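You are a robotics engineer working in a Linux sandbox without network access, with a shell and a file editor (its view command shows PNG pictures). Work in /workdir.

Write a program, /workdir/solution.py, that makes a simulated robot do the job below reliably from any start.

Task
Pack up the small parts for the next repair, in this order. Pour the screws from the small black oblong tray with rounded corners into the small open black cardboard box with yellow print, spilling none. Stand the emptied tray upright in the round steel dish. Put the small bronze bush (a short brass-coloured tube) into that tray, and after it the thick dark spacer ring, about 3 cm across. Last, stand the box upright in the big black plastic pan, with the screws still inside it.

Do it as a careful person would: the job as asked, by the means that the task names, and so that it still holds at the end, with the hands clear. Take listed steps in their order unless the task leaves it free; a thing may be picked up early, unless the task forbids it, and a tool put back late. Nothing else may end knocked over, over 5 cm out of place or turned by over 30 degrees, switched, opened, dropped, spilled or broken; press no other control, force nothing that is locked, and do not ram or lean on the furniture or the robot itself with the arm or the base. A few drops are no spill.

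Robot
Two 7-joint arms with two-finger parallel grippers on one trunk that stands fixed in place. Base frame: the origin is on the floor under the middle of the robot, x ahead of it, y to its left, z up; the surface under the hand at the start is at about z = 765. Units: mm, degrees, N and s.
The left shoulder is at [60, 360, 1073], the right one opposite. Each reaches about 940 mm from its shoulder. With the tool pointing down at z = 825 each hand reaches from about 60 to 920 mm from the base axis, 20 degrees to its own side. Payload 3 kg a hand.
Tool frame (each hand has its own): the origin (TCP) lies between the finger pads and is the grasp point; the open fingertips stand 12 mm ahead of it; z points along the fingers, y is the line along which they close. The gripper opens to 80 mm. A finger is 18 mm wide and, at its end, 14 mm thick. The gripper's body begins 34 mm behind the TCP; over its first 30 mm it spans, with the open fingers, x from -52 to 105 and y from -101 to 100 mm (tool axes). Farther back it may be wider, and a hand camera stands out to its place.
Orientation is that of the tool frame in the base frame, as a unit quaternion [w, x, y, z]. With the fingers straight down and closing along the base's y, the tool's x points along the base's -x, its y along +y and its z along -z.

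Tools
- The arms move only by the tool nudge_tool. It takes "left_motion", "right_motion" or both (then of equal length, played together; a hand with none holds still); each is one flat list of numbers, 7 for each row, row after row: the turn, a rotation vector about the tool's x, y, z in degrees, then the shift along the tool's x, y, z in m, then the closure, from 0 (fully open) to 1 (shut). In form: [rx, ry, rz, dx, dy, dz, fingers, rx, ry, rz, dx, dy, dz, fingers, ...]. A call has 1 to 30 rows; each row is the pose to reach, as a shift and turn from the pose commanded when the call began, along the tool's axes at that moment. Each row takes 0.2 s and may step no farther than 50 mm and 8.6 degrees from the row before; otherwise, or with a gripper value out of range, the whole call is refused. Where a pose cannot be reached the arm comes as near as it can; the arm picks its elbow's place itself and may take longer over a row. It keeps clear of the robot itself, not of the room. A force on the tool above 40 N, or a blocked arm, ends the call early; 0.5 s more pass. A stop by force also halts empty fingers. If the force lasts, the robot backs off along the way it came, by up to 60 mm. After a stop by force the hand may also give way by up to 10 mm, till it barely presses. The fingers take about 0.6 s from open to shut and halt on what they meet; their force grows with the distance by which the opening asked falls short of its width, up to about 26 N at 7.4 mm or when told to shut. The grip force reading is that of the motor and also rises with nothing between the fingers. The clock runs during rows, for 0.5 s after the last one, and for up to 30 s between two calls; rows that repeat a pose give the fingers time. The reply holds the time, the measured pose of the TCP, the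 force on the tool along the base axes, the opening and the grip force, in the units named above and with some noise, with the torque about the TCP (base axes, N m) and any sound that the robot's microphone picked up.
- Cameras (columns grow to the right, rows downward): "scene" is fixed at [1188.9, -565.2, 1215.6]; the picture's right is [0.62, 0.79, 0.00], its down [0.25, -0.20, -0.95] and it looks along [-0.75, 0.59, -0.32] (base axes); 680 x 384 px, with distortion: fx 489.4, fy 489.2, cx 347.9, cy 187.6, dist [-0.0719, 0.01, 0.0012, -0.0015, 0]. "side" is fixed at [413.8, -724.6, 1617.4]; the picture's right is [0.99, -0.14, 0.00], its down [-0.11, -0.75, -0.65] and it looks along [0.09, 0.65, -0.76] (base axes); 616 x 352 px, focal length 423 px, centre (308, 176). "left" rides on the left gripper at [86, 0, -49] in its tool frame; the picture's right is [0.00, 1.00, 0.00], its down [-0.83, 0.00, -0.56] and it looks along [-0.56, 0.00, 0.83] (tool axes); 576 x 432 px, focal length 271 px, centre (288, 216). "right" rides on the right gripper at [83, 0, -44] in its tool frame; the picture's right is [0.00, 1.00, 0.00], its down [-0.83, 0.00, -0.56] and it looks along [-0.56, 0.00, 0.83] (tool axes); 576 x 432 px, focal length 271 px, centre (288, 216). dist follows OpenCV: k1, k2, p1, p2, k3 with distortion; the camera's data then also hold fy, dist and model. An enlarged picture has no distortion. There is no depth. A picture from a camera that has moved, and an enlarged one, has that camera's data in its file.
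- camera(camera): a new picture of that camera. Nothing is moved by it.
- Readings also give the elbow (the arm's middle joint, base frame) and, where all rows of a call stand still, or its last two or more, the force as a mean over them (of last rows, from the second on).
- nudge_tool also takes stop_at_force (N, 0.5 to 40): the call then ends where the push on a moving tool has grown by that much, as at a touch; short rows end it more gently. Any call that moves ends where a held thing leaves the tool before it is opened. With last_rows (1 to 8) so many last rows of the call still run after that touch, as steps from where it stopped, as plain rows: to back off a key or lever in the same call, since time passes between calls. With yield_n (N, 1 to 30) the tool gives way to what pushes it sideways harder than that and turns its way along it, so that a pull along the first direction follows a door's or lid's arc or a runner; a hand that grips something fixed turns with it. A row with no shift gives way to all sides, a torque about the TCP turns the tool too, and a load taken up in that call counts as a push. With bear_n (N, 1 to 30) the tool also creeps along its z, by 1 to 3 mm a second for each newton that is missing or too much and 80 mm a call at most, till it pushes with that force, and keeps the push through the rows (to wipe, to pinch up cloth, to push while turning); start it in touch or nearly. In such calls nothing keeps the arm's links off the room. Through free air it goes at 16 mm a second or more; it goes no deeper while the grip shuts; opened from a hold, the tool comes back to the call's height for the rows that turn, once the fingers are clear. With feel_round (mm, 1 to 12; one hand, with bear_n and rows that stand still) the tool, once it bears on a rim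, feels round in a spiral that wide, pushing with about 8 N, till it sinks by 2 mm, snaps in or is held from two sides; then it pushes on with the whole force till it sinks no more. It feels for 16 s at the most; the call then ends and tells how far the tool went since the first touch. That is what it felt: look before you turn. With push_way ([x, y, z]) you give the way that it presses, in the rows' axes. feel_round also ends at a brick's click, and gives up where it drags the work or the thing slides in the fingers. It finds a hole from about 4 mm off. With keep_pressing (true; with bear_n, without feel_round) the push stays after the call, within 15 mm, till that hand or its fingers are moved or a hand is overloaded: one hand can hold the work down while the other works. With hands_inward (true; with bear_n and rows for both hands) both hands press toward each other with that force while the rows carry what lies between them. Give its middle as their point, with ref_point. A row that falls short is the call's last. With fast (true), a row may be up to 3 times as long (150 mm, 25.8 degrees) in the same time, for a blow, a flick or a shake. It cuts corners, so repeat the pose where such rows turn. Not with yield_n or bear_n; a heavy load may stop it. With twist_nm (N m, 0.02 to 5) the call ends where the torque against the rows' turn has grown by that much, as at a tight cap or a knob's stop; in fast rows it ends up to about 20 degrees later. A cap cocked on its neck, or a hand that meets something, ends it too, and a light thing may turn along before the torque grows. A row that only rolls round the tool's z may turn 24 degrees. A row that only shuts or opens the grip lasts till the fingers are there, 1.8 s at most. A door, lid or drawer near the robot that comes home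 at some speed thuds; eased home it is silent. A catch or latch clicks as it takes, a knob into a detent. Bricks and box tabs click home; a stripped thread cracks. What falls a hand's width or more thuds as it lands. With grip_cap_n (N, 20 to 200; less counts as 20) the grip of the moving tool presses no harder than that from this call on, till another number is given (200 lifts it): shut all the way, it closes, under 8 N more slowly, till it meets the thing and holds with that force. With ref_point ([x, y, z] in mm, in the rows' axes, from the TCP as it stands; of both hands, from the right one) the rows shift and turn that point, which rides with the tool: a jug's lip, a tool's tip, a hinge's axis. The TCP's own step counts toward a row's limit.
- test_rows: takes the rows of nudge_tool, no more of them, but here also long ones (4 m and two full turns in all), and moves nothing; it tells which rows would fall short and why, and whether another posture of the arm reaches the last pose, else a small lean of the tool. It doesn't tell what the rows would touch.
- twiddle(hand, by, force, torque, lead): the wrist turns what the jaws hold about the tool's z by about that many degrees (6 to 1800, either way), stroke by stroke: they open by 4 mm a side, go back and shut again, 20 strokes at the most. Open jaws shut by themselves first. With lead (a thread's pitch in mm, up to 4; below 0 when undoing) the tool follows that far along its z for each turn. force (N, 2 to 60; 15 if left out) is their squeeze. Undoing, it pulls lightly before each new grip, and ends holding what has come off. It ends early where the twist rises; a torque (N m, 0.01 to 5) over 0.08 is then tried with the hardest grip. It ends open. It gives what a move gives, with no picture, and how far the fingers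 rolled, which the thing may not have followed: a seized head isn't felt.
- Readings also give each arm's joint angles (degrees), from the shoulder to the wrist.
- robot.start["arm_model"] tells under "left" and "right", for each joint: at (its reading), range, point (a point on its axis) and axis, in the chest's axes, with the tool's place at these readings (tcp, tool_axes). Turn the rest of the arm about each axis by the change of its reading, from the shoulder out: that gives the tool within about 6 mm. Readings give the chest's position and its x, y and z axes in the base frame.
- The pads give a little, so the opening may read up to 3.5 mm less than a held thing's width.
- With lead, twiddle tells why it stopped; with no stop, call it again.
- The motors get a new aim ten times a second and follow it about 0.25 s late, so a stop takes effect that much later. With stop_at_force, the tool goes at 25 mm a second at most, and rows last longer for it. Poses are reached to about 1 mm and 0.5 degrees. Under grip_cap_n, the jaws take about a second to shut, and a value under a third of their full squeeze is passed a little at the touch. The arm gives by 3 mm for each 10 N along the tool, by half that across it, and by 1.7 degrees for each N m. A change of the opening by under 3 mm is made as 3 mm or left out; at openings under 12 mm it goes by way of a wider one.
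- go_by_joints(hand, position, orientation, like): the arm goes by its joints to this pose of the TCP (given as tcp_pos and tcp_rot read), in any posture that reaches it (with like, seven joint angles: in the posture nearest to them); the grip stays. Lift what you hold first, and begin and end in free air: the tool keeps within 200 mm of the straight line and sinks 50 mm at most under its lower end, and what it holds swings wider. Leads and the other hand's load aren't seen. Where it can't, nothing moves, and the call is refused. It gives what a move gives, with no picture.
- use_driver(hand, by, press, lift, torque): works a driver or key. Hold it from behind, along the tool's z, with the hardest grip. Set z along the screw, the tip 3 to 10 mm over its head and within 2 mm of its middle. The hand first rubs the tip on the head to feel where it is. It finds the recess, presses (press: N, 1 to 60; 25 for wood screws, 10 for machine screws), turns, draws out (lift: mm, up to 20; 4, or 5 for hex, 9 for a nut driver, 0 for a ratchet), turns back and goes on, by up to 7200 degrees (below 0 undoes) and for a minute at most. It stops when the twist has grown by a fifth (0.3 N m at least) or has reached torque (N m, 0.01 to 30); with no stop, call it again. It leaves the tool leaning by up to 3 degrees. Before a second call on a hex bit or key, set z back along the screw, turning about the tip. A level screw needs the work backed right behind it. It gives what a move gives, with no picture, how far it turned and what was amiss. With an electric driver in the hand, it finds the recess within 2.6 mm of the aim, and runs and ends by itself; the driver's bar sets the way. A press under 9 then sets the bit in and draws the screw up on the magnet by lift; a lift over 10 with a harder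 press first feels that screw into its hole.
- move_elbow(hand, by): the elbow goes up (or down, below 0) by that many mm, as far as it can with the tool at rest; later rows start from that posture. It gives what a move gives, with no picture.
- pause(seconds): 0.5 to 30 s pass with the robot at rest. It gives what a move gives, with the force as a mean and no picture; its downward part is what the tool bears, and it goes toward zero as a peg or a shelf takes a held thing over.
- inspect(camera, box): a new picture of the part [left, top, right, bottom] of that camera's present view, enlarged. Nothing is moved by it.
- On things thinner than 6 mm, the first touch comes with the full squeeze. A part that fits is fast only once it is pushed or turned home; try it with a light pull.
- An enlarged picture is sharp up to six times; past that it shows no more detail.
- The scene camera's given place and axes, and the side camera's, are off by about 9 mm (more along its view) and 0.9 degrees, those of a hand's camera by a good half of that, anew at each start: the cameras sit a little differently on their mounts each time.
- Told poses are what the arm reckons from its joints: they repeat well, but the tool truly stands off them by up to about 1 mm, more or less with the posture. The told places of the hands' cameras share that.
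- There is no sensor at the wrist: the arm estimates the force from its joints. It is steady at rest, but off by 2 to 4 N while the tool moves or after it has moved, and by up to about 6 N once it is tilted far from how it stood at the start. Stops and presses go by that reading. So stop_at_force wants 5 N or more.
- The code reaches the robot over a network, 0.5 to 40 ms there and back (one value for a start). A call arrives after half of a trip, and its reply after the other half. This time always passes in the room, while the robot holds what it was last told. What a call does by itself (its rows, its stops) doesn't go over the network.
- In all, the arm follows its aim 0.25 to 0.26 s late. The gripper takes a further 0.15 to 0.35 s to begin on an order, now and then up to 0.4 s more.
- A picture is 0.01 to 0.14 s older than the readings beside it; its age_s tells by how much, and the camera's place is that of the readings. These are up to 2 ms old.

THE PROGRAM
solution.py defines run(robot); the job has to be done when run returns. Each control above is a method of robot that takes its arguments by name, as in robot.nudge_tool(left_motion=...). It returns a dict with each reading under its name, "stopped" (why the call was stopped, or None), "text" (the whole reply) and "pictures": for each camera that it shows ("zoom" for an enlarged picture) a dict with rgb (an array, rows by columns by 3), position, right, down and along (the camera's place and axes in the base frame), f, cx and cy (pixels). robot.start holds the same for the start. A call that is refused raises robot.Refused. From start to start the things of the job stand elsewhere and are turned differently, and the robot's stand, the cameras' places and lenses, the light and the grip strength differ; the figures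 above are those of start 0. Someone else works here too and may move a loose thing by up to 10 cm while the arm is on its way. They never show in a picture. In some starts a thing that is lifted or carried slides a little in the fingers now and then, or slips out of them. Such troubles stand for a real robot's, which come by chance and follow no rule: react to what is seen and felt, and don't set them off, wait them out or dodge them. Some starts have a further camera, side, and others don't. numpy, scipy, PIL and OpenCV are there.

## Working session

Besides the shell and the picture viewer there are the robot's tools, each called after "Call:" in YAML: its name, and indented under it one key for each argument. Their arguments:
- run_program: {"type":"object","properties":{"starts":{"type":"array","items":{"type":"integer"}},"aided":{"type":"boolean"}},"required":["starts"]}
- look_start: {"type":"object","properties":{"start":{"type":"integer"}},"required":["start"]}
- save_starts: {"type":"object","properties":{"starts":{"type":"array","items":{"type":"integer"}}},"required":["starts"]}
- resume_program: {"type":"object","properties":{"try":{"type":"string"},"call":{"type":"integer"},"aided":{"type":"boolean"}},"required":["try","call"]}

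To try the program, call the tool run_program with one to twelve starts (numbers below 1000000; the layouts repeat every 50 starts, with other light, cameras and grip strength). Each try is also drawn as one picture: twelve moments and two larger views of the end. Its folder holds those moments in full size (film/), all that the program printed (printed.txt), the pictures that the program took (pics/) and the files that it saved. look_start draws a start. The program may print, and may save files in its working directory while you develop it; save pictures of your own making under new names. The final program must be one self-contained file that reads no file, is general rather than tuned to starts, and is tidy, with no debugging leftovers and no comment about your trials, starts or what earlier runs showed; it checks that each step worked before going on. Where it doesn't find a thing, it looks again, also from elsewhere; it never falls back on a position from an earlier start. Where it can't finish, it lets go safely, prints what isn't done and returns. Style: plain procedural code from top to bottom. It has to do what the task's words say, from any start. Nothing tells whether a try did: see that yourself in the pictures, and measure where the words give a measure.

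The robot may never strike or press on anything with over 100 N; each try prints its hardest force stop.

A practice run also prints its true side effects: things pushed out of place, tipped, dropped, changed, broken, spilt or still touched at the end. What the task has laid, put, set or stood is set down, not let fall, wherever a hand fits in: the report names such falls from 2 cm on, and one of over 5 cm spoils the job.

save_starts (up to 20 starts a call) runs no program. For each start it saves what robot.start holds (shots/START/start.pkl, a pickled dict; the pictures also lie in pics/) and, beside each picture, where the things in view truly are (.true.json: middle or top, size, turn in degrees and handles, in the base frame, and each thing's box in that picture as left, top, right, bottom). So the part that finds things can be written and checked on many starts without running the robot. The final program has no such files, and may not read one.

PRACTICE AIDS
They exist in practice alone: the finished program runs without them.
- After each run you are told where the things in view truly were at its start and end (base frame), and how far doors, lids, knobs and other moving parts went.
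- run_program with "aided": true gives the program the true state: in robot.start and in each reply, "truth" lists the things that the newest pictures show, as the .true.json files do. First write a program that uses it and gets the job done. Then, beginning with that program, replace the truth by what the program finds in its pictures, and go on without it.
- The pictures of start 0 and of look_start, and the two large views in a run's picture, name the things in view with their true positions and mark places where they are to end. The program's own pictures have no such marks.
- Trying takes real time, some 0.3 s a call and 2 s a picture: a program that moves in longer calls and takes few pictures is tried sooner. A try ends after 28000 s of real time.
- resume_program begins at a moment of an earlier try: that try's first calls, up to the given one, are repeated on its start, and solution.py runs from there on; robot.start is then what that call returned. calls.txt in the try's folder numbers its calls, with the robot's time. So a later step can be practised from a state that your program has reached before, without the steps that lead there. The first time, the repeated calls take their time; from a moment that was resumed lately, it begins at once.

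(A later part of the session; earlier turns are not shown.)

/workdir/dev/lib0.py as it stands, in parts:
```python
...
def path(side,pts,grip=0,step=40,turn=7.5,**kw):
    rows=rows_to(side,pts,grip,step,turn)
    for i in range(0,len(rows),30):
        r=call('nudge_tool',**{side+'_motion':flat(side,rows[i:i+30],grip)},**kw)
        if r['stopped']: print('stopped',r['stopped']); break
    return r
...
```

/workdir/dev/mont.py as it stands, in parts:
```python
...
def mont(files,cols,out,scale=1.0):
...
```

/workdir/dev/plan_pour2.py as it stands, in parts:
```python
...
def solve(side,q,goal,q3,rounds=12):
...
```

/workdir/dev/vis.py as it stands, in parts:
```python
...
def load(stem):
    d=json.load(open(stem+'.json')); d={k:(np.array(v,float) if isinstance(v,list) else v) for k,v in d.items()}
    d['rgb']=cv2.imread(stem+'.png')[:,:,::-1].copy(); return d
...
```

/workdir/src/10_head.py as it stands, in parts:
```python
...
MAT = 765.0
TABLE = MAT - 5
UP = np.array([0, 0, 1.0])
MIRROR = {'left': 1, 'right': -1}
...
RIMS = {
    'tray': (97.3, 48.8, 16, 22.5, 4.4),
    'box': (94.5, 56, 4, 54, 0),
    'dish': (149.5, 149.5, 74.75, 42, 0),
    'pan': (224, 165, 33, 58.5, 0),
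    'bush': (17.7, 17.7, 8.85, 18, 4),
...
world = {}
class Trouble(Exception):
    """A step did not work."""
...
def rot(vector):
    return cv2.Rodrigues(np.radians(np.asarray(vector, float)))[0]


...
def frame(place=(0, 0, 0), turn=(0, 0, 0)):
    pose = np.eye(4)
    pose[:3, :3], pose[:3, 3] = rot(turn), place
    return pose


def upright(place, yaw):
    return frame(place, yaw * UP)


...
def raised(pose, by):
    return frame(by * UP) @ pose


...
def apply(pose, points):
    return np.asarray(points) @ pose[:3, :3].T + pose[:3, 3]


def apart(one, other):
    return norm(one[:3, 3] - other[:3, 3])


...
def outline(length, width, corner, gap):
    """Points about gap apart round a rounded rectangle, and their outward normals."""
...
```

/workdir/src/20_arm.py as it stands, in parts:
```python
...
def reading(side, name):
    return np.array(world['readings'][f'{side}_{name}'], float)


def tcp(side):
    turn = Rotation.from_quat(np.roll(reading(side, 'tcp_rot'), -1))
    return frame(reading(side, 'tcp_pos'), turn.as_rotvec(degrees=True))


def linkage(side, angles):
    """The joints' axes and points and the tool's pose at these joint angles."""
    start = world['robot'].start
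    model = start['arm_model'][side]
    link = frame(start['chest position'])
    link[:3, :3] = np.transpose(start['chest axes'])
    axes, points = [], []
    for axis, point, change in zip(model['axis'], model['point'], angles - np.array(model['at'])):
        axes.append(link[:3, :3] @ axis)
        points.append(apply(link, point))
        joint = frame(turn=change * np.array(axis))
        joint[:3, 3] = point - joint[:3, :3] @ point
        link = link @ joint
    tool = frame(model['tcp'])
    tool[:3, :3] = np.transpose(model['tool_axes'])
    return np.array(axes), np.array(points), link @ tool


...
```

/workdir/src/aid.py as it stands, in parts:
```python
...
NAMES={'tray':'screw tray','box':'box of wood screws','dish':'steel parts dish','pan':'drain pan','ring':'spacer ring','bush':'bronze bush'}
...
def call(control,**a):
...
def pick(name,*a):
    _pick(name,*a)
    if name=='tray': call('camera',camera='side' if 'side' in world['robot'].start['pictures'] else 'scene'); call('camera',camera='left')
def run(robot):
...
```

Call:
run_program:
  starts: [0,1,2,4,5,6]
  aided: true

```text
start 0: the program ran to its end; ended at 172 s after 87 calls; force stops 0; side effects: none; picture: runs/012_start0/film.png
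truly, at the start (base frame, mm): screw tray middle [850.0, 124.0, 776.0], turned -28.0 degrees; box of wood screws middle [341.0, 22.0, 786.0], turned 1.0 degrees; screw middle [825.0, 142.0, 772.0], turned 76.0 degrees; screw middle [858.0, 130.0, 772.0], turned 146.0 degrees; steel parts dish middle [365.0, 174.0, 781.0], turned 0.0 degrees; bronze bush middle [248.0, 171.0, 769.0], turned -121.0 degrees; spacer ring middle [343.0, 337.0, 766.0], turned -99.0 degrees; drain pan middle [333.0, -271.0, 789.0], turned 67.0 degrees; compressor shaft middle [576.0, 354.0, 878.0], turned to -0.0 degrees (shut 0.0, open 360.0); compressor middle [580.0, 361.0, 820.0], turned -90.0 degrees; socket wrench middle [534.0, 250.0, 768.0], turned 4.0 degrees; screwdriver middle [670.0, -51.0, 778.0], turned 17.0 degrees; cold chisel middle [629.0, 283.0, 770.0], turned 1.0 degrees; hook pick middle [597.0, 219.0, 769.0], turned -32.0 degrees; long nose pliers handle middle [682.0, -78.0, 770.0], turned to 0.0 degrees (shut 0.0, open 32.0); long nose pliers middle [695.0, -91.0, 770.0], turned 14.0 degrees
truly, at the end (base frame, mm): screw tray middle [365.0, 175.0, 785.0], turned -60.0 degrees; box of wood screws middle [334.0, -271.0, 790.0], turned -113.0 degrees; screw middle [313.0, -271.0, 770.0], turned -27.0 degrees; screw middle [331.0, -242.0, 770.0], turned 130.0 degrees; screw middle [292.0, -301.0, 770.0], turned -111.0 degrees; screw middle [315.0, -254.0, 770.0], turned 123.0 degrees; steel parts dish middle [365.0, 174.0, 781.0], turned 0.0 degrees; bronze bush middle [348.0, 204.0, 787.0], turned -94.0 degrees; spacer ring middle [370.0, 166.0, 784.0], turned -119.0 degrees; drain pan middle [333.0, -271.0, 789.0], turned 67.0 degrees
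truly, parts that move: compressor shaft turns from 0 (shut) to 360 (open) degrees: -0 at the start, -0 to -0 on the way, -0 at the end; long nose pliers handle turns from 0 (shut) to 32 (open) degrees: 0 at the start, 0 to 0 on the way, 0 at the end; puller left jaw turns from -8 (shut) to 30 (open) degrees: -0 at the start, -0 to -0 on the way, -0 at the end; straight circlip pliers handle turns from 0 (shut) to 32 (open) degrees: 0 at the start, 0 to 0 on the way, 0 at the end; puller screw turns from 0 (shut) to 360 (open) degrees: -0 at the start, -0 to -0 on the way, -0 at the end; second case latch turns from 0 (shut) to 100 (open) degrees: -0 at the start, -0 to -0 on the way, -0 at the end; bent circlip pliers handle turns from 0 (shut) to 32 (open) degrees: 0 at the start, 0 to 0 on the way, 0 at the end; puller right jaw turns from -8 (shut) to 30 (open) degrees: -0 at the start, -0 to -0 on the way, -0 at the end
pour cost -60
  left at [100, 120, 120, 120] [[19, 8, 6], [14, -25, 6], [28, 44, 6], [25, -8, 6]]
  tray down -0.8 [0 0 0] tilt 0
bush right cost -121
  bush down 2.3 [0 0 0] tilt 1
ring right cost -112
  ring down 2.7 [0 0 0] tilt 0
box left cost -115
  box down 2.1 [0 0 0] tilt 0
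END ([0, 1, 25], 0) ([-34, 0, 13], 0) ([10, 0, 10], 0) ([0, -1, 30], 0)

start 1: the program ran to its end; ended at 50 s after 23 calls; force stops 0; side effects: none; picture: runs/012_start1/film.png
truly, at the start (base frame, mm): screw tray middle [900.0, 74.0, 776.0], turned -28.0 degrees; box of wood screws middle [415.0, -93.0, 786.0], turned -37.0 degrees; screw middle [875.0, 92.0, 772.0], turned 76.0 degrees; screw middle [908.0, 80.0, 772.0], turned 146.0 degrees; steel parts dish middle [330.0, 154.0, 781.0], turned 33.0 degrees; bronze bush middle [269.0, -29.0, 769.0], turned 63.0 degrees; spacer ring middle [378.0, 474.0, 766.0], turned -35.0 degrees; drain pan middle [461.0, -406.0, 789.0], turned -45.0 degrees; compressor shaft middle [626.0, 304.0, 878.0], turned to -0.0 degrees (shut 0.0, open 360.0); screwdriver middle [720.0, -101.0, 778.0], turned 17.0 degrees; compressor middle [630.0, 311.0, 820.0], turned -90.0 degrees; long nose pliers handle middle [732.0, -128.0, 770.0], turned to 0.0 degrees (shut 0.0, open 32.0); long nose pliers middle [745.0, -141.0, 770.0], turned 14.0 degrees; deep socket middle [692.0, 5.0, 773.0], turned -129.0 degrees; extension bar middle [664.0, 44.0, 770.0], turned -164.0 degrees; club hammer middle [719.0, -194.0, 780.0], turned 6.0 degrees
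truly, at the end (base frame, mm): screw tray middle [328.0, 157.0, 785.0], turned 114.0 degrees; box of wood screws middle [415.0, -93.0, 786.0], turned -37.0 degrees; screw middle [407.0, -50.0, 767.0], turned -33.0 degrees; screw middle [415.0, -104.0, 766.0], turned -178.0 degrees; screw middle [409.0, -85.0, 766.0], turned 55.0 degrees; screw middle [433.0, -85.0, 766.0], turned 36.0 degrees; steel parts dish middle [330.0, 154.0, 781.0], turned 33.0 degrees; bronze bush middle [269.0, -29.0, 769.0], turned 63.0 degrees; spacer ring middle [378.0, 474.0, 766.0], turned -35.0 degrees; drain pan middle [461.0, -406.0, 789.0], turned -45.0 degrees; socket wrench middle [584.0, 200.0, 768.0], turned 4.0 degrees; hook pick middle [647.0, 169.0, 769.0], turned -32.0 degrees; extension bar middle [664.0, 44.0, 770.0], turned -164.0 degrees; compressor shaft middle [626.0, 304.0, 878.0], turned to -0.0 degrees (shut 0.0, open 360.0); compressor middle [630.0, 311.0, 820.0], turned -90.0 degrees; cold chisel middle [679.0, 233.0, 770.0], turned 1.0 degrees
truly, parts that move: compressor shaft turns from 0 (shut) to 360 (open) degrees: -0 at the start, -0 to -0 on the way, -0 at the end; long nose pliers handle turns from 0 (shut) to 32 (open) degrees: 0 at the start, 0 to 0 on the way, 0 at the end; puller left jaw turns from -8 (shut) to 30 (open) degrees: -0 at the start, -0 to -0 on the way, -0 at the end; straight circlip pliers handle turns from 0 (shut) to 32 (open) degrees: 0 at the start, 0 to 0 on the way, 0 at the end; puller screw turns from 0 (shut) to 360 (open) degrees: -0 at the start, -0 to -0 on the way, -0 at the end; second case latch turns from 0 (shut) to 100 (open) degrees: -0 at the start, -0 to -0 on the way, -0 at the end; bent circlip pliers handle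 turns from 0 (shut) to 32 (open) degrees: 0 at the start, 0 to 0 on the way, 0 at the end; puller right jaw turns from -8 (shut) to 30 (open) degrees: -0 at the start, -0 to -0 on the way, -0 at the end
pour cost -63
  left at [106, 112, 112, 112] [[30, 32, 7], [-9, -7, 6], [3, 10, 6], [17, -10, 6]]
  STOP nudge_tool stopped in row 14 (left hand): the held thing left the tool; the commanded pose is now the measured one 48.7
TROUBLE the left hand did not get where it was sent
[('tray', [328.0, 157.0, 785.0], 0)] [array([324., 115., 852.]), array([ 350., -640., 1180.])]
END ([0, 4, 25], 0) ([-146, 130, -5], 0) ([269, -175, -8], 0) ([-254, 189, 26], 0)

start 2: the program ran to its end; ended at 21 s after 12 calls; force stops 0; side effects: none; picture: runs/012_start2/film.png
truly, at the start (base frame, mm): screw tray middle [850.0, 74.0, 776.0], turned -28.0 degrees; box of wood screws middle [251.0, -52.0, 786.0], turned 7.0 degrees; screw middle [838.0, 72.0, 772.0], turned -4.0 degrees; screw middle [858.0, 80.0, 772.0], turned 146.0 degrees; screw middle [874.0, 59.0, 772.0], turned 46.0 degrees; steel parts dish middle [374.0, 113.0, 781.0], turned -179.0 degrees; bronze bush middle [391.0, -184.0, 769.0], turned -46.0 degrees; spacer ring middle [248.0, 114.0, 766.0], turned -70.0 degrees; drain pan middle [320.0, -346.0, 789.0], turned -153.0 degrees; compressor shaft middle [576.0, 304.0, 878.0], turned to -0.0 degrees (shut 0.0, open 360.0); compressor middle [580.0, 311.0, 820.0], turned -90.0 degrees; socket wrench middle [534.0, 200.0, 768.0], turned 4.0 degrees; hook pick middle [597.0, 169.0, 769.0], turned -32.0 degrees; wire scrap middle [545.0, 84.0, 766.0], turned -82.0 degrees; cold chisel middle [629.0, 233.0, 770.0], turned 1.0 degrees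; 8 mm spanner middle [661.0, 174.0, 767.0], turned 147.0 degrees
truly, at the end (base frame, mm): screw tray middle [850.0, 74.0, 776.0], turned -28.0 degrees; box of wood screws middle [251.0, -55.0, 786.0], turned 7.0 degrees; screw middle [838.0, 72.0, 772.0], turned -4.0 degrees; screw middle [858.0, 80.0, 772.0], turned 146.0 degrees; screw middle [874.0, 59.0, 772.0], turned 46.0 degrees; steel parts dish middle [374.0, 113.0, 781.0], turned -179.0 degrees; bronze bush middle [391.0, -184.0, 769.0], turned -46.0 degrees; spacer ring middle [248.0, 114.0, 766.0], turned -70.0 degrees; drain pan middle [320.0, -346.0, 789.0], turned -153.0 degrees; extension bar middle [614.0, 44.0, 770.0], turned -164.0 degrees; socket wrench middle [534.0, 200.0, 768.0], turned 4.0 degrees; screwdriver middle [670.0, -101.0, 778.0], turned 17.0 degrees; deep socket middle [642.0, 5.0, 773.0], turned -129.0 degrees; hook pick middle [597.0, 169.0, 769.0], turned -32.0 degrees; long nose pliers handle middle [682.0, -128.0, 770.0], turned to 0.0 degrees (shut 0.0, open 32.0)
truly, parts that move: compressor shaft turns from 0 (shut) to 360 (open) degrees: -0 at the start, -0 to -0 on the way, -0 at the end; long nose pliers handle turns from 0 (shut) to 32 (open) degrees: 0 at the start, 0 to 0 on the way, 0 at the end
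pour cost -10
box left cost -125
  STOP nudge_tool stopped in row 4 (left hand): the held thing left the tool; the commanded pose is now the measured one 19.7
TROUBLE the left hand did not get where it was sent
[('box', [251.0, -55.0, 786.0], 0)] [array([251., -51., 862.]), array([ 350., -640., 1180.])]
END ([-475, 47, 16], 0) ([-284, -443, 4], 0) ([-550, -247, 1], 0) ([-71, -291, 26], 0)

start 4: the program ran to its end; ended at 187 s after 103 calls; force stops 0; side effects: none; picture: runs/012_start4/film.png
truly, at the start (base frame, mm): screw tray middle [850.0, 24.0, 776.0], turned -28.0 degrees; box of wood screws middle [424.0, -97.0, 786.0], turned -180.0 degrees; screw middle [825.0, 42.0, 772.0], turned 76.0 degrees; steel parts dish middle [360.0, 100.0, 781.0], turned -90.0 degrees; bronze bush middle [332.0, -89.0, 769.0], turned -131.0 degrees; spacer ring middle [419.0, 410.0, 766.0], turned 136.0 degrees; drain pan middle [350.0, -407.0, 789.0], turned 14.0 degrees; compressor shaft middle [576.0, 254.0, 878.0], turned to -0.0 degrees (shut 0.0, open 360.0); screwdriver middle [670.0, -151.0, 778.0], turned 17.0 degrees; compressor middle [580.0, 261.0, 820.0], turned -90.0 degrees; long nose pliers middle [695.0, -191.0, 770.0], turned 14.0 degrees; club hammer middle [669.0, -244.0, 780.0], turned 6.0 degrees; long nose pliers handle middle [682.0, -178.0, 770.0], turned to 0.0 degrees (shut 0.0, open 32.0); cold chisel middle [629.0, 183.0, 770.0], turned 1.0 degrees; hook pick middle [597.0, 119.0, 769.0], turned -32.0 degrees; socket wrench middle [534.0, 150.0, 768.0], turned 4.0 degrees
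truly, at the end (base frame, mm): screw tray middle [361.0, 100.0, 785.0], turned 92.0 degrees; box of wood screws middle [329.0, -444.0, 790.0], turned 10.0 degrees; screw middle [344.0, -433.0, 770.0], turned -47.0 degrees; screw middle [321.0, -432.0, 770.0], turned 63.0 degrees; screw middle [325.0, -435.0, 773.0], turned 142.0 degrees; screw middle [316.0, -465.0, 770.0], turned -123.0 degrees; steel parts dish middle [360.0, 100.0, 781.0], turned -90.0 degrees; bronze bush middle [361.0, 65.0, 787.0], turned -75.0 degrees; spacer ring middle [360.0, 111.0, 784.0], turned 151.0 degrees; drain pan middle [329.0, -444.0, 789.0], turned 10.0 degrees
truly, parts that move: compressor shaft turns from 0 (shut) to 360 (open) degrees: -0 at the start, -0 to -0 on the way, -0 at the end; long nose pliers handle turns from 0 (shut) to 32 (open) degrees: 0 at the start, 0 to 0 on the way, 0 at the end; puller right jaw turns from -8 (shut) to 30 (open) degrees: -0 at the start, -0 to -0 on the way, -0 at the end; puller tip slides from -50 (shut) to 20 (open) mm: -0 at the start, -0 to -0 on the way, -0 at the end; puller left jaw turns from -8 (shut) to 30 (open) degrees: -0 at the start, -0 to -0 on the way, -0 at the end; puller screw turns from 0 (shut) to 360 (open) degrees: -0 at the start, -0 to -0 on the way, -0 at the end; straight circlip pliers handle turns from 0 (shut) to 32 (open) degrees: 0 at the start, 0 to 0 on the way, 0 at the end; second case latch turns from 0 (shut) to 100 (open) degrees: -0 at the start, -0 to -0 on the way, -0 at the end
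pour cost -47
box right cost -126
  box down 0.7 [0 0 0] tilt 1
  tray carried [-4  0  2] tilt 7
  left at [90, 106, 106, 106] [[-8, 15, 6], [-13, -6, 6], [-11, -3, 10], [17, -16, 6]]
  tray poured [-4  0  3] tilt 127
  tray carried [-6  0  4] tilt 11
  tray down 1.1 [0 0 1] tilt 0
bush left cost -126
  bush down 1.9 [0 0 0] tilt 0
ring left cost -104
  ring down 1.4 [0 0 0] tilt 0
box right cost -113
  box lift [-5  0 11] tilt 0
  MOVED pan [ 350. -407.  789.] [329.0, -444.0, 789.0] -4.0 t 173.7 nudge_tool [(1117, 1117), (319, 86)]
  box carried [-5  0 11] tilt 0
  box carried [-5 -1 11] tilt 0
  box down 14.3 [-5  0 11] tilt 0
END ([0, 1, 25], 0) ([-35, 1, 13], 0) ([11, 1, 10], 0) ([0, 0, 30], 0)

start 5: the program ran to its end; ended at 173 s after 86 calls; force stops 0; side effects: none; picture: runs/012_start5/film.png
truly, at the start (base frame, mm): screw tray middle [900.0, 74.0, 776.0], turned -28.0 degrees; box of wood screws middle [412.0, -12.0, 786.0], turned 88.0 degrees; screw middle [888.0, 72.0, 772.0], turned -4.0 degrees; screw middle [924.0, 59.0, 772.0], turned 46.0 degrees; steel parts dish middle [337.0, 204.0, 781.0], turned -177.0 degrees; bronze bush middle [401.0, -174.0, 769.0], turned -13.0 degrees; spacer ring middle [328.0, 333.0, 766.0], turned 161.0 degrees; drain pan middle [445.0, -390.0, 789.0], turned -150.0 degrees; compressor shaft middle [626.0, 304.0, 878.0], turned to -0.0 degrees (shut 0.0, open 360.0); compressor middle [630.0, 311.0, 820.0], turned -90.0 degrees; cold chisel middle [679.0, 233.0, 770.0], turned 1.0 degrees; socket wrench middle [584.0, 200.0, 768.0], turned 4.0 degrees; hook pick middle [647.0, 169.0, 769.0], turned -32.0 degrees; 8 mm spanner middle [711.0, 174.0, 767.0], turned 147.0 degrees;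 short socket middle [765.0, 211.0, 776.0], turned 5.0 degrees; clutch plate middle [794.0, 336.0, 775.0], turned -80.0 degrees
truly, at the end (base frame, mm): screw tray middle [338.0, 203.0, 785.0], turned 143.0 degrees; box of wood screws middle [445.0, -390.0, 790.0], turned 30.0 degrees; screw middle [446.0, -383.0, 770.0], turned -62.0 degrees; screw middle [460.0, -412.0, 770.0], turned -147.0 degrees; screw middle [447.0, -362.0, 770.0], turned 123.0 degrees; screw middle [429.0, -401.0, 770.0], turned -60.0 degrees; steel parts dish middle [337.0, 204.0, 781.0], turned -177.0 degrees; bronze bush middle [366.0, 183.0, 787.0], turned -41.0 degrees; spacer ring middle [330.0, 208.0, 784.0], turned 143.0 degrees; drain pan middle [445.0, -390.0, 789.0], turned -150.0 degrees
truly, parts that move: compressor shaft turns from 0 (shut) to 360 (open) degrees: -0 at the start, -0 to -0 on the way, -0 at the end; puller left jaw turns from -8 (shut) to 30 (open) degrees: -0 at the start, -0 to -0 on the way, -0 at the end; straight circlip pliers handle turns from 0 (shut) to 32 (open) degrees: 0 at the start, 0 to 0 on the way, 0 at the end; puller screw turns from 0 (shut) to 360 (open) degrees: -0 at the start, -0 to -0 on the way, -0 at the end; second case latch turns from 0 (shut) to 100 (open) degrees: -0 at the start, -0 to -0 on the way, -0 at the end; bent circlip pliers handle turns from 0 (shut) to 32 (open) degrees: 0 at the start, 0 to 0 on the way, 0 at the end; puller right jaw turns from -8 (shut) to 30 (open) degrees: -0 at the start, -0 to -0 on the way, -0 at the end; long nose pliers handle turns from 0 (shut) to 32 (open) degrees: 0 at the start, 0 to 0 on the way, 0 at the end
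pour cost -61
  left at [90, 112, 112, 112] [[-5, 5, 6], [27, 2, 6], [-23, 16, 6], [2, -19, 6]]
  tray down -0.5 [0 1 0] tilt 0
bush right cost -119
  bush down 1.6 [0 0 0] tilt 0
ring right cost -106
  ring down 1.1 [0 0 0] tilt 0
box right cost -123
  box down 2.6 [0 0 0] tilt 0
END ([-1, 1, 25], 0) ([-34, -1, 13], 0) ([9, 1, 10], 0) ([0, 0, 30], 0)

start 6: the program ran to its end; ended at 211 s after 103 calls; force stops 0; side effects: none; picture: runs/012_start6/film.png
truly, at the start (base frame, mm): screw tray middle [900.0, 74.0, 776.0], turned -28.0 degrees; box of wood screws middle [483.0, -30.0, 786.0], turned -16.0 degrees; screw middle [908.0, 80.0, 772.0], turned 146.0 degrees; steel parts dish middle [397.0, 129.0, 781.0], turned 11.0 degrees; bronze bush middle [400.0, 260.0, 769.0], turned 107.0 degrees; spacer ring middle [481.0, 334.0, 766.0], turned 90.0 degrees; drain pan middle [318.0, -234.0, 789.0], turned 93.0 degrees; compressor shaft middle [626.0, 304.0, 878.0], turned to -0.0 degrees (shut 0.0, open 360.0); compressor middle [630.0, 311.0, 820.0], turned -90.0 degrees; socket wrench middle [584.0, 200.0, 768.0], turned 4.0 degrees; screwdriver middle [720.0, -101.0, 778.0], turned 17.0 degrees; cold chisel middle [679.0, 233.0, 770.0], turned 1.0 degrees; hook pick middle [647.0, 169.0, 769.0], turned -32.0 degrees
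truly, at the end (base frame, mm): screw tray middle [398.0, 137.0, 785.0], turned 71.0 degrees; box of wood screws middle [318.0, -235.0, 790.0], turned -86.0 degrees; screw middle [346.0, -239.0, 770.0], turned 78.0 degrees; screw middle [340.0, -232.0, 770.0], turned 29.0 degrees; screw middle [330.0, -223.0, 770.0], turned 1.0 degrees; screw middle [326.0, -237.0, 770.0], turned -25.0 degrees; steel parts dish middle [397.0, 129.0, 781.0], turned 11.0 degrees; bronze bush middle [387.0, 105.0, 787.0], turned 16.0 degrees; spacer ring middle [402.0, 147.0, 784.0], turned 41.0 degrees; drain pan middle [318.0, -234.0, 789.0], turned 93.0 degrees
truly, parts that move: compressor shaft turns from 0 (shut) to 360 (open) degrees: -0 at the start, -0 to -0 on the way, -0 at the end; long nose pliers handle turns from 0 (shut) to 32 (open) degrees: 0 at the start, 0 to 0 on the way, 0 at the end; puller tip slides from -50 (shut) to 20 (open) mm: -0 at the start, -0 to -0 on the way, -0 at the end; puller left jaw turns from -8 (shut) to 30 (open) degrees: -0 at the start, -0 to -0 on the way, -0 at the end; puller screw turns from 0 (shut) to 360 (open) degrees: -0 at the start, -0 to -0 on the way, -0 at the end; straight circlip pliers handle turns from 0 (shut) to 32 (open) degrees: 0 at the start, 0 to 0 on the way, 0 at the end; second case latch turns from 0 (shut) to 100 (open) degrees: -0 at the start, -0 to -0 on the way, -0 at the end; bent circlip pliers handle turns from 0 (shut) to 32 (open) degrees: 0 at the start, 0 to 0 on the way, 0 at the end
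pour cost -42
box right cost -116
  box down -0.0 [-1  0  0] tilt 0
  tray lift [0 0 1] tilt 3
  tray carried [-4  0  3] tilt 7
  left at [100, 100, 100, 106] [[28, -6, 6], [22, 2, 6], [14, 11, 6], [9, -4, 6]]
  tray poured [-5  0  4] tilt 127
  tray carried [-4  0  3] tilt 7
  tray down 0.9 [-1  0  0] tilt 0
bush right cost -118
  bush down 3.2 [1 0 2] tilt 1
  MOVED tray [397. 128. 785.] [398.0, 136.0, 785.0] 0.0 t 136.5 nudge_tool [(649, 648), (13, 70)]
ring right cost -90
  ring down 1.9 [-1  0  0] tilt 1
box left cost -114
  box down 2.2 [-1  0  0] tilt 0
END ([3, 8, 25], 0) ([-34, 0, 13], 0) ([11, -1, 10], 0) ([-1, 0, 30], 0)
```

```bash
cd /workdir
cat > src/30_see.py <<'EOF'

# ---------------------------------------------------------------- pictures

def view_of(picture, side, margin=3):
    """A hand camera's picture with its told pose and a mask of what the hand does not hide."""
    told = frame(picture['position'])
    told[:3, :3] = np.transpose([picture['right'], picture['down'], picture['along']])
    view = {'side': side, 'rgb': picture['rgb'], 'told': told, 'f': picture['f'],
            'centre': np.array([picture['cx'], picture['cy']]) - .5,
            'free': np.ones(picture['rgb'].shape[:2], np.float32)}
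    half = float(reading(side, 'opening')) / 2
    for sign in (1, -1):
        finger = [(x, sign * (half + y), z) for x in (9 + margin, -20) for y, z in
                  ((-margin, 12 + margin), (15 + margin, 12 + margin), (-margin, -8), (30 + margin, -18),
                   (5, -34), (45, -34))]
        hide(view, apply(tcp(side), finger))
    return view


def hide(view, points):
    hull = cv2.convexHull(np.clip(project(view, points), -5000, 5000).astype(np.int32))
    cv2.fillConvexPoly(view['free'], hull, 0)


def camera_pose(view):
    return view['told'] @ world['mount'][view['side']]


def project(view, points):
    seen = apply(inv(camera_pose(view)), points)
    return view['centre'] + view['f'] * seen[..., :2] / np.maximum(seen[..., 2:], 1)


def sample(image, pixels):
    """The image's values at a two-dimensional array of pixels; zero outside the picture."""
    return cv2.remap(image, np.float32(pixels), None, cv2.INTER_LINEAR)


def snap(side, margin=3):
    return view_of(call('camera', camera=side)['pictures'][side], side, margin)


def grid(low, high, cell, z):
    x, y = np.meshgrid(np.arange(low[0], high[0], cell), np.arange(low[1], high[1], cell))
    return np.dstack([x, y, np.full_like(x, z, float)])


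def laid_on(view, cells):
    """The picture's log colours at a level grid of points, and where it shows them."""
    pixels = project(view, cells)
    cell = cells[0, 1, 0] - cells[0, 0, 0]
    blur = .4 * cell * view['f'] / abs(view['told'][2, 3] - cells[0, 0, 2])
    smooth = cv2.GaussianBlur(np.float32(view['rgb']), (0, 0), max(blur, .4))
    return np.log(sample(smooth, pixels) + 15), shrink(sample(view['free'], pixels) > .99, 5)


def shrink(mask, size):
    return cv2.erode(np.float32(mask), np.ones((size, size)))


def edges(image):
    """The strength of the edges in a colour image and the direction across them, doubled."""
    down, right = np.gradient(image, axis=(0, 1))
    tensor = ((right + 1j * down) ** 2).sum(axis=2)
    return np.sqrt(np.abs(tensor)), np.angle(tensor)


# ---------------------------------------------------------------- calibration and the room

def tracks(views):
    """Marks on the bench seen in three views or more, as rays in each camera's axes."""
    cells = grid((200, -500), (1050, 600), 1.4, MAT)
    maps = []
    for view in views:
        image, seen = laid_on(view, cells)
        grey = cv2.GaussianBlur(image.mean(axis=2), (0, 0), .8)
        grey = 128 + 200 * seen * (grey - cv2.GaussianBlur(grey, (0, 0), 8))
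        maps.append((np.uint8(np.clip(grey, 0, 255)), np.uint8(shrink(seen, 13))))
    found = [np.zeros((0, len(views), 3))]
    for image, seen in maps:
        marks = cv2.goodFeaturesToTrack(image, 150, .02, 12, mask=seen)
        if marks is None:
            continue
        rays = np.zeros((len(marks), len(views), 3))
        for index, (other, other_seen) in enumerate(maps):
            moved, ok, _ = cv2.calcOpticalFlowPyrLK(image, other, marks, None, winSize=(15, 15), maxLevel=2)
            ok = ok & sample(other_seen, moved) & (norm(moved - marks, axis=2) < 25)
            for k in np.flatnonzero(ok):
                patches = [cv2.getRectSubPix(source, (15, 15), at[k, 0].tolist())
                           for source, at in ((image, marks), (other, moved))]
                if cv2.matchTemplate(*patches, cv2.TM_CCOEFF_NORMED)[0, 0] > .85:
                    ray = apply(inv(camera_pose(views[index])), cells[0, 0] + np.r_[1.4 * moved[k, 0], 0])
                    rays[k, index] = ray / norm(ray)
        found.append(rays[(rays[..., 2] > 0).sum(axis=1) >= 3])
    return np.concatenate(found)


def calibrate(views):
    """Find how the hand cameras sit on their mounts, so that the rays to each mark meet."""
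    def triangulate(shifts):
        world['mount'] = {side: frame(shift[:3], shift[3:]) for side, shift in zip(MIRROR, shifts.reshape(2, 6))}
        poses = np.array([camera_pose(view) for view in views])
        ways, origins = np.einsum('vab,kvb->kva', poses[:, :3, :3], rays), poses[:, :3, 3]
        across = (np.eye(3) - ways[..., None] * ways[..., None, :]) * (rays[..., 2] > 0)[..., None, None]
        marks = np.linalg.solve(across.sum(axis=1), np.einsum('kvab,vb->ka', across, origins)[..., None])[..., 0]
        offsets = marks[:, None] - origins
        return marks, 400 * np.einsum('kvab,kvb->kva', across, offsets / norm(offsets, axis=2, keepdims=True))

    def residuals(shifts):
        marks, misses = triangulate(shifts)
        return np.r_[misses[rays[..., 2] > 0].ravel(), .4 * (marks[on_mat, 2] - MAT), .5 * shifts / usual]

    rays = tracks(views)
    usual, shifts, on_mat = np.tile([5, 5, 5, .5, .5, .5], 2), np.zeros(12), np.zeros(len(rays), bool)
    for tolerance in (3, 1.2, 1.2, 1.2):
        if len(rays) < 20:
            raise Trouble('there are too few marks on the bench to calibrate the cameras')
        shifts = least_squares(residuals, shifts, loss='soft_l1', f_scale=.3, x_scale=usual, max_nfev=8).x
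        marks, misses = triangulate(shifts)
        good = norm(misses, axis=2).max(axis=1) < tolerance
        rays, heights = rays[good], marks[good, 2]
        level = np.abs(heights[:, None] - heights) < 1
        on_mat = level[np.argmax(level.sum(axis=1) * (np.abs(heights - MAT) < 6))]


def map_bench(views):
    """Note the tall things (by the height at which the views agree) and what is not bare table."""
    levels, agreement = np.arange(MAT, MAT + 160, 10), []
    for level in levels:
        cells = grid(*BENCH, 4, level)
        total = squares = count = 0
        for view in views:
            image, seen = laid_on(view, cells)
            grey = image.mean(axis=2)
            grey -= cv2.GaussianBlur(grey, (0, 0), 4)
            grey *= seen / np.sqrt(cv2.blur(grey * grey, (9, 9)) + .01)
            total, squares, count = total + grey, squares + grey * grey, count + seen
        pairs = cv2.blur(count * (count - 1), (9, 9))
        agreement.append(cv2.blur(total * total - squares, (9, 9)) / np.maximum(pairs, 6))
    agreement = np.array(agreement)
    sure = agreement.max(axis=0) > np.maximum(.2, agreement[:2].max(axis=0) + .1)
    top = cv2.medianBlur(np.float32(np.where(sure, levels[agreement.argmax(axis=0)], MAT)), 5)
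    tall = cv2.morphologyEx(np.uint8(top > MAT + 50), cv2.MORPH_CLOSE, np.ones((3, 3)))
    tall = cv2.morphologyEx(tall, cv2.MORPH_OPEN, cv2.getStructuringElement(cv2.MORPH_ELLIPSE, (13, 13)))
    cells[..., 2] = cv2.dilate(top * tall, cv2.getStructuringElement(cv2.MORPH_ELLIPSE, (9, 9))) + 5
    world['relief'] = cells[::3, ::3][cells[::3, ::3, 2] > MAT]

    cells = grid(*BENCH, 4, TABLE)
    laid = [laid_on(view, cells) for view in views]
    count = sum(seen for _, seen in laid)
    busy = sum(seen * (edges(image)[0] > .12) for image, seen in laid) >= .6 * count
    world['clutter'] = cells[cv2.medianBlur(np.uint8(busy), 3) > 0]
    bare = shrink(~busy, 15) * (cells[..., 0] < 500)
    world['wood'] = {side: np.median(np.concatenate(
        [image[seen * bare > 0] for view, (image, seen) in zip(views, laid) if view['side'] == side]), axis=0)
        for side in MIRROR}


# ---------------------------------------------------------------- finding things

def rim_of(name, count=50):
    """Points on the edges of a thing's rim and their normals, in the thing's own frame."""
    length, width, corner, height, breadth = RIMS[name]
    points, normals = outline(length, width, corner, 1.8 * (length + width) / count)
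    if breadth:
        points, normals = np.r_[points, points - breadth * normals], np.r_[normals, normals]
    return points + height * UP, normals


def peaks(score, cells, radius, count):
    found = []
    for _ in range(count):
        row, column = np.unravel_index(score.argmax(), score.shape)
        found.append((float(score[row, column]), row, column))
        score = np.where(norm(cells - cells[row, column], axis=2) < radius, -1, score)
    return found


def search_rim(name, views, low, high, foot):
    """The level poses between low and high at which the views' edges best follow the thing's rim."""
    length, width, _, height, _ = RIMS[name]
    cell = float(np.clip(width / 30, 1.2, 3))
    border = int(np.hypot(length, width) / 2 / cell) + 2
    cells = grid(np.subtract(low, border * cell), np.add(high, border * cell), cell, foot + height)
    total, count = np.zeros((12, *cells.shape[:2]), np.float32), np.float32(0)
    for view in views:
        image, seen = laid_on(view, cells)
        if seen.any():
            strength, across = edges(cv2.GaussianBlur(image, (0, 0), .7))
            strength, count = seen * strength / (strength + .1), count + seen
            for way in range(12):
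                total[way] += strength * (np.cos(across / 2 - np.float32(way * np.pi / 12)) ** 8 - .25)
    total /= count + .3
    points, normals = rim_of(name)
    cells = cells[border:-border, border:-border] - height * UP
    rows, columns = cells.shape[:2]
    best, best_yaw = np.full((rows, columns), -1, np.float32), np.zeros((rows, columns))
    for yaw in range(0, 180, 4) if length > width else [0]:
        ways = np.rint((np.degrees(np.arctan2(normals[:, 1], normals[:, 0])) + yaw) / 15).astype(int) % 12
        offsets = np.rint(points @ rot(yaw * UP).T / cell).astype(int) + border
        score = sum(total[way, y:y + rows, x:x + columns] for way, (x, y, _) in zip(ways, offsets)) / len(points)
        best_yaw[score > best], best = yaw, np.maximum(best, score)
    return [(score, upright(cells[row, column], best_yaw[row, column]))
            for score, row, column in peaks(best, cells, width / 3, 6)]


def search_brass(views, low, high, foot):
    """The places between low and high with a brass-coloured spot of the bush's size."""
    cells = grid(np.subtract(low, 25), np.add(high, 25), 1, foot + 9)
    radius = norm(grid((-24, -24), (25, 25), 1, 0), axis=2)
    core, surround = np.clip(1 - (radius / 13) ** 4, 0, 1), (radius > 16) & (radius < 24)
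    total = count = np.zeros(cells.shape[:2], np.float32)
    for view in views:
        image, seen = laid_on(view, cells)
        image -= world['wood'][view['side']]
        brass = np.clip((image @ np.float32([.3, .7, -1]) - .08) / .2, 0, 1)
        brass *= np.clip((image @ np.float32([1, -1, 0]) + .25) / .1, 0, 1)
        total, count = total + seen * brass, count + seen
    score = cv2.filter2D(total / (count + .2), -1, core / core.sum() - 2 * surround / surround.sum())
    cells = cells[25:-25, 25:-25] - 9 * UP
    return [(score / 2, frame(cells[row, column])) for score, row, column in peaks(score[25:-25, 25:-25], cells, 15, 6)]


def fit_rim(name, views, pose, spread, pivot=None):
    """Shift and turn the pose about the pivot, within the spread, till the rim lies on edges."""
    points, normals = rim_of(name, 70)
    pivot = raised(pose, RIMS[name][3]) if pivot is None else pivot
    points, tangents = (apply(inv(pivot) @ pose, line) for line in (points, points + np.cross(UP, normals)))
    spread, random = np.array(spread, float), np.random.default_rng(0)
    mean, sigma, score = np.zeros(6), spread, 0
    for blur in (1.6, .9, .5):
        maps = []
        for view in views:
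            pixels = max(.7, blur * view['f'] / apart(camera_pose(view), pivot))
            strength, across = edges(np.log(cv2.GaussianBlur(np.float32(view['rgb']), (0, 0), pixels) + 15))
            crest = strength / (cv2.dilate(strength, np.ones((2 * int(2 * pixels) + 1,) * 2)) + 1e-6)
            strength = crest * strength / (strength + .07 / pixels)
            maps.append(np.dstack([strength, np.cos(across), np.sin(across), view['free']]))
        for _ in range(5):
            tries = mean + sigma * random.standard_normal((300, 6))
            tries[0] = mean
            moved = points @ Rotation.from_rotvec(tries[:, 3:], degrees=True).as_matrix().transpose(0, 2, 1)
            moved, here = apply(pivot, moved + tries[:, None, :3]), pivot @ frame(mean[:3], mean[3:])
            total, count = np.zeros(len(tries)), .1 * len(points)
            for view, edge_map in zip(views, maps):
                along = (project(view, apply(here, tangents)) - project(view, moved[0])) @ [1, 1j]
                strength, cos, sin, free = np.moveaxis(sample(edge_map, project(view, moved)), 2, 0)
                match = (1 - cos * np.cos(2 * np.angle(along)) - sin * np.sin(2 * np.angle(along))) / 2
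                total, count = total + (free * strength * (match ** 4 - .25)).sum(axis=1), count + free[0].sum()
            scores = total / count - .004 * ((tries / (spread + 1e-6)) ** 2).sum(axis=1)
            elite = tries[np.argsort(-scores)[:20]]
            mean, sigma, score = elite.mean(axis=0), 1.2 * elite.std(axis=0) + .03 * spread, scores.max()
    return score, pivot @ frame(mean[:3], mean[3:]) @ inv(pivot) @ pose


def tones(name, views, pose):
    """How light the inside and the rim are against the surroundings, and how warm and green the rim is."""
    length, width, corner, height, breadth = RIMS[name]
    points, normals = outline(length, width, corner, (length + width) / 28)
    zones = np.array([points / 2, points - normals * (breadth / 2 or 5), points + normals * (6 + length / 20)])
    found = []
    for view in views:
        pixels = project(view, apply(pose, zones + height * UP))
        seen = (sample(view['free'], pixels) > .99).all(axis=0)
        if seen.mean() > .3:
            colours = np.log(sample(view['rgb'], pixels)[:, seen] + 15.0) - world['wood'][view['side']]
            inside, rim, _ = np.median(colours, axis=1)
            outside = np.percentile(colours[2].mean(axis=1), 75)
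            found.append([inside.mean() - outside, rim.mean() - outside, rim @ (1, 0, -1), rim @ (-.5, 1, -.5)])
    return np.median(found, axis=0) if found else np.full(4, np.nan)

EOF
sed -i "s/^CAMERA_ON_TOOL.*/&\nBENCH = (180, -660), (1020, 660)/" src/10_head.py
cat > dev/seeoff.py <<'EOF'
exec(open('src/10_head.py').read()+open('src/20_arm.py').read()+open('src/30_see.py').read()+open('dev/off.py').read())
sys.path.insert(0,'dev'); from vis import load; from mont import mont
np.set_printoptions(suppress=True,linewidth=200,precision=2)
def getviews(s,run='006'):
    st=pickle.load(open(f'shots/{s}/start.pkl','rb')); world['mount']={'left':np.eye(4),'right':np.eye(4)}
    def campose(P):
        T=frame(P['position']); T[:3,:3]=np.transpose([P['right'],P['down'],P['along']]); return T
    world['readings']=st; M={k:inv(campose(st['pictures'][k]))@tcp(k) for k in MIRROR}
    vs=[]
    for f in sorted(f[:-4] for f in glob.glob(f'runs/{run}_start{s}/pics/*.png') if 'scene' not in f and 'side' not in f):
        k=f.split('_')[-1]; side=k if k!='zoom' else side; P=load(f); T=campose(P)@M[side]
        world['readings']={side+'_tcp_pos':T[:3,3],side+'_tcp_rot':np.roll(Rotation.from_matrix(T[:3,:3]).as_quat(),1),side+'_opening':80}
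        vs.append(dict(view_of(P,side,9 if len(vs)<10 else 6),zoom=k=='zoom'))
    return vs
def loadall(s):
    vs=getviews(s); world.update(pickle.load(open(f'/tmp/w{s}.pkl','rb'))); T=pickle.load(open(f'runs/006_start{s}/T.pkl','rb'))
    return vs,{k:upright([*T[n]['centre'][:2],T[n]['foot_top_z'][0]],T[n]['yaw']) for k,n in NAMES.items()}
EOF
cat > /tmp/t1.py <<'EOF'
exec(open('dev/seeoff.py').read())
D=pickle.load(open('dev/D.pkl','rb')); ims=[]
for s in range(1,13):
    vs=getviews(s); t=time.time(); calibrate(vs[:10]); t1=time.time(); map_bench(vs[:10])
    pickle.dump({k:world[k] for k in('mount','relief','clutter','wood')},open(f'/tmp/w{s}.pkl','wb'))
    T=pickle.load(open(f'runs/006_start{s}/T.pkl','rb')); c=np.array(T['compressor']['centre']); r=world['relief']; d=norm((r-c)[:,:2],axis=1)
    print(s,(np.r_[world['mount']['left'][:3,3],world['mount']['right'][:3,3]]-D[s][[0,1,2,6,7,8]]).round(1),'%.1f %.1f'%(t1-t,time.time()-t1),(d<110).sum(),(d>110).sum(),r[d<110,2].max(),world['wood']['left'])
    im=np.full((330,215,3),255,np.uint8)
    for p in world['clutter']: im[int((p[1]+660)/4),int((p[0]-180)/4)]=120
    for p in r: cv2.circle(im,(int((p[0]-180)/4),int((p[1]+660)/4)),1,(0,int(np.clip((p[2]-815)*3,0,255)),255),-1)
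    cv2.circle(im,(int((c[0]-180)/4),int((c[1]+660)/4)),17,(255,0,0)); ims.append(im)
mont(ims,6,'/tmp/a.png')
EOF
python /tmp/t1.py
```

```text
1 [ 0.  -0.  -0.1 -0.1 -0.1 -0.1] 3.8 2.2 121 39 880.0 [5.23 4.98 4.76]
2 [-0.  -0.1  0.1  0.  -0.1 -0. ] 3.5 2.0 98 0 880.0 [5.18 4.92 4.72]
3 [ 0.  -0.1  0.  -0.1 -0.1  0.1] 2.6 2.0 99 0 880.0 [5.27 5.02 4.81]
4 [ 0.   0.  -0.   0.   0.2  0. ] 2.7 2.1 105 62 880.0 [5.18 4.96 4.78]
5 [ 0.1 -0.2  0.2 -0.  -0.4 -0.3] 2.6 2.0 131 0 900.0 [5.18 4.93 4.73]
6 [-0.  -0.   0.  -0.  -0.3 -0.1] 3.2 2.0 100 0 880.0 [5.23 4.98 4.81]
7 [-0.   0.   0.   0.  -0.1  0.1] 3.1 2.4 109 56 880.0 [5.17 4.92 4.73]
8 [ 0.1 -0.   0.   0.   0.   0.1] 3.1 2.3 86 0 880.0 [5.41 5.12 4.86]
9 [-0.  -0.   0.1 -0.   0.2 -0.1] 3.1 2.4 102 0 880.0 [5.16 4.9  4.7 ]
10 [-0.1 -0.1 -0.1  0.2 -0.6 -0.3] 3.0 1.7 101 0 880.0 [5.2  4.94 4.73]
11 [-0.  -0.  -0.  -0.1 -0.2  0.1] 2.8 1.9 99 0 880.0 [5.15 4.89 4.69]
12 [-0.1  0.   0.1 -0.1 -0.1  0.2] 2.8 2.2 98 0 880.0 [5.27 4.97 4.74]
```

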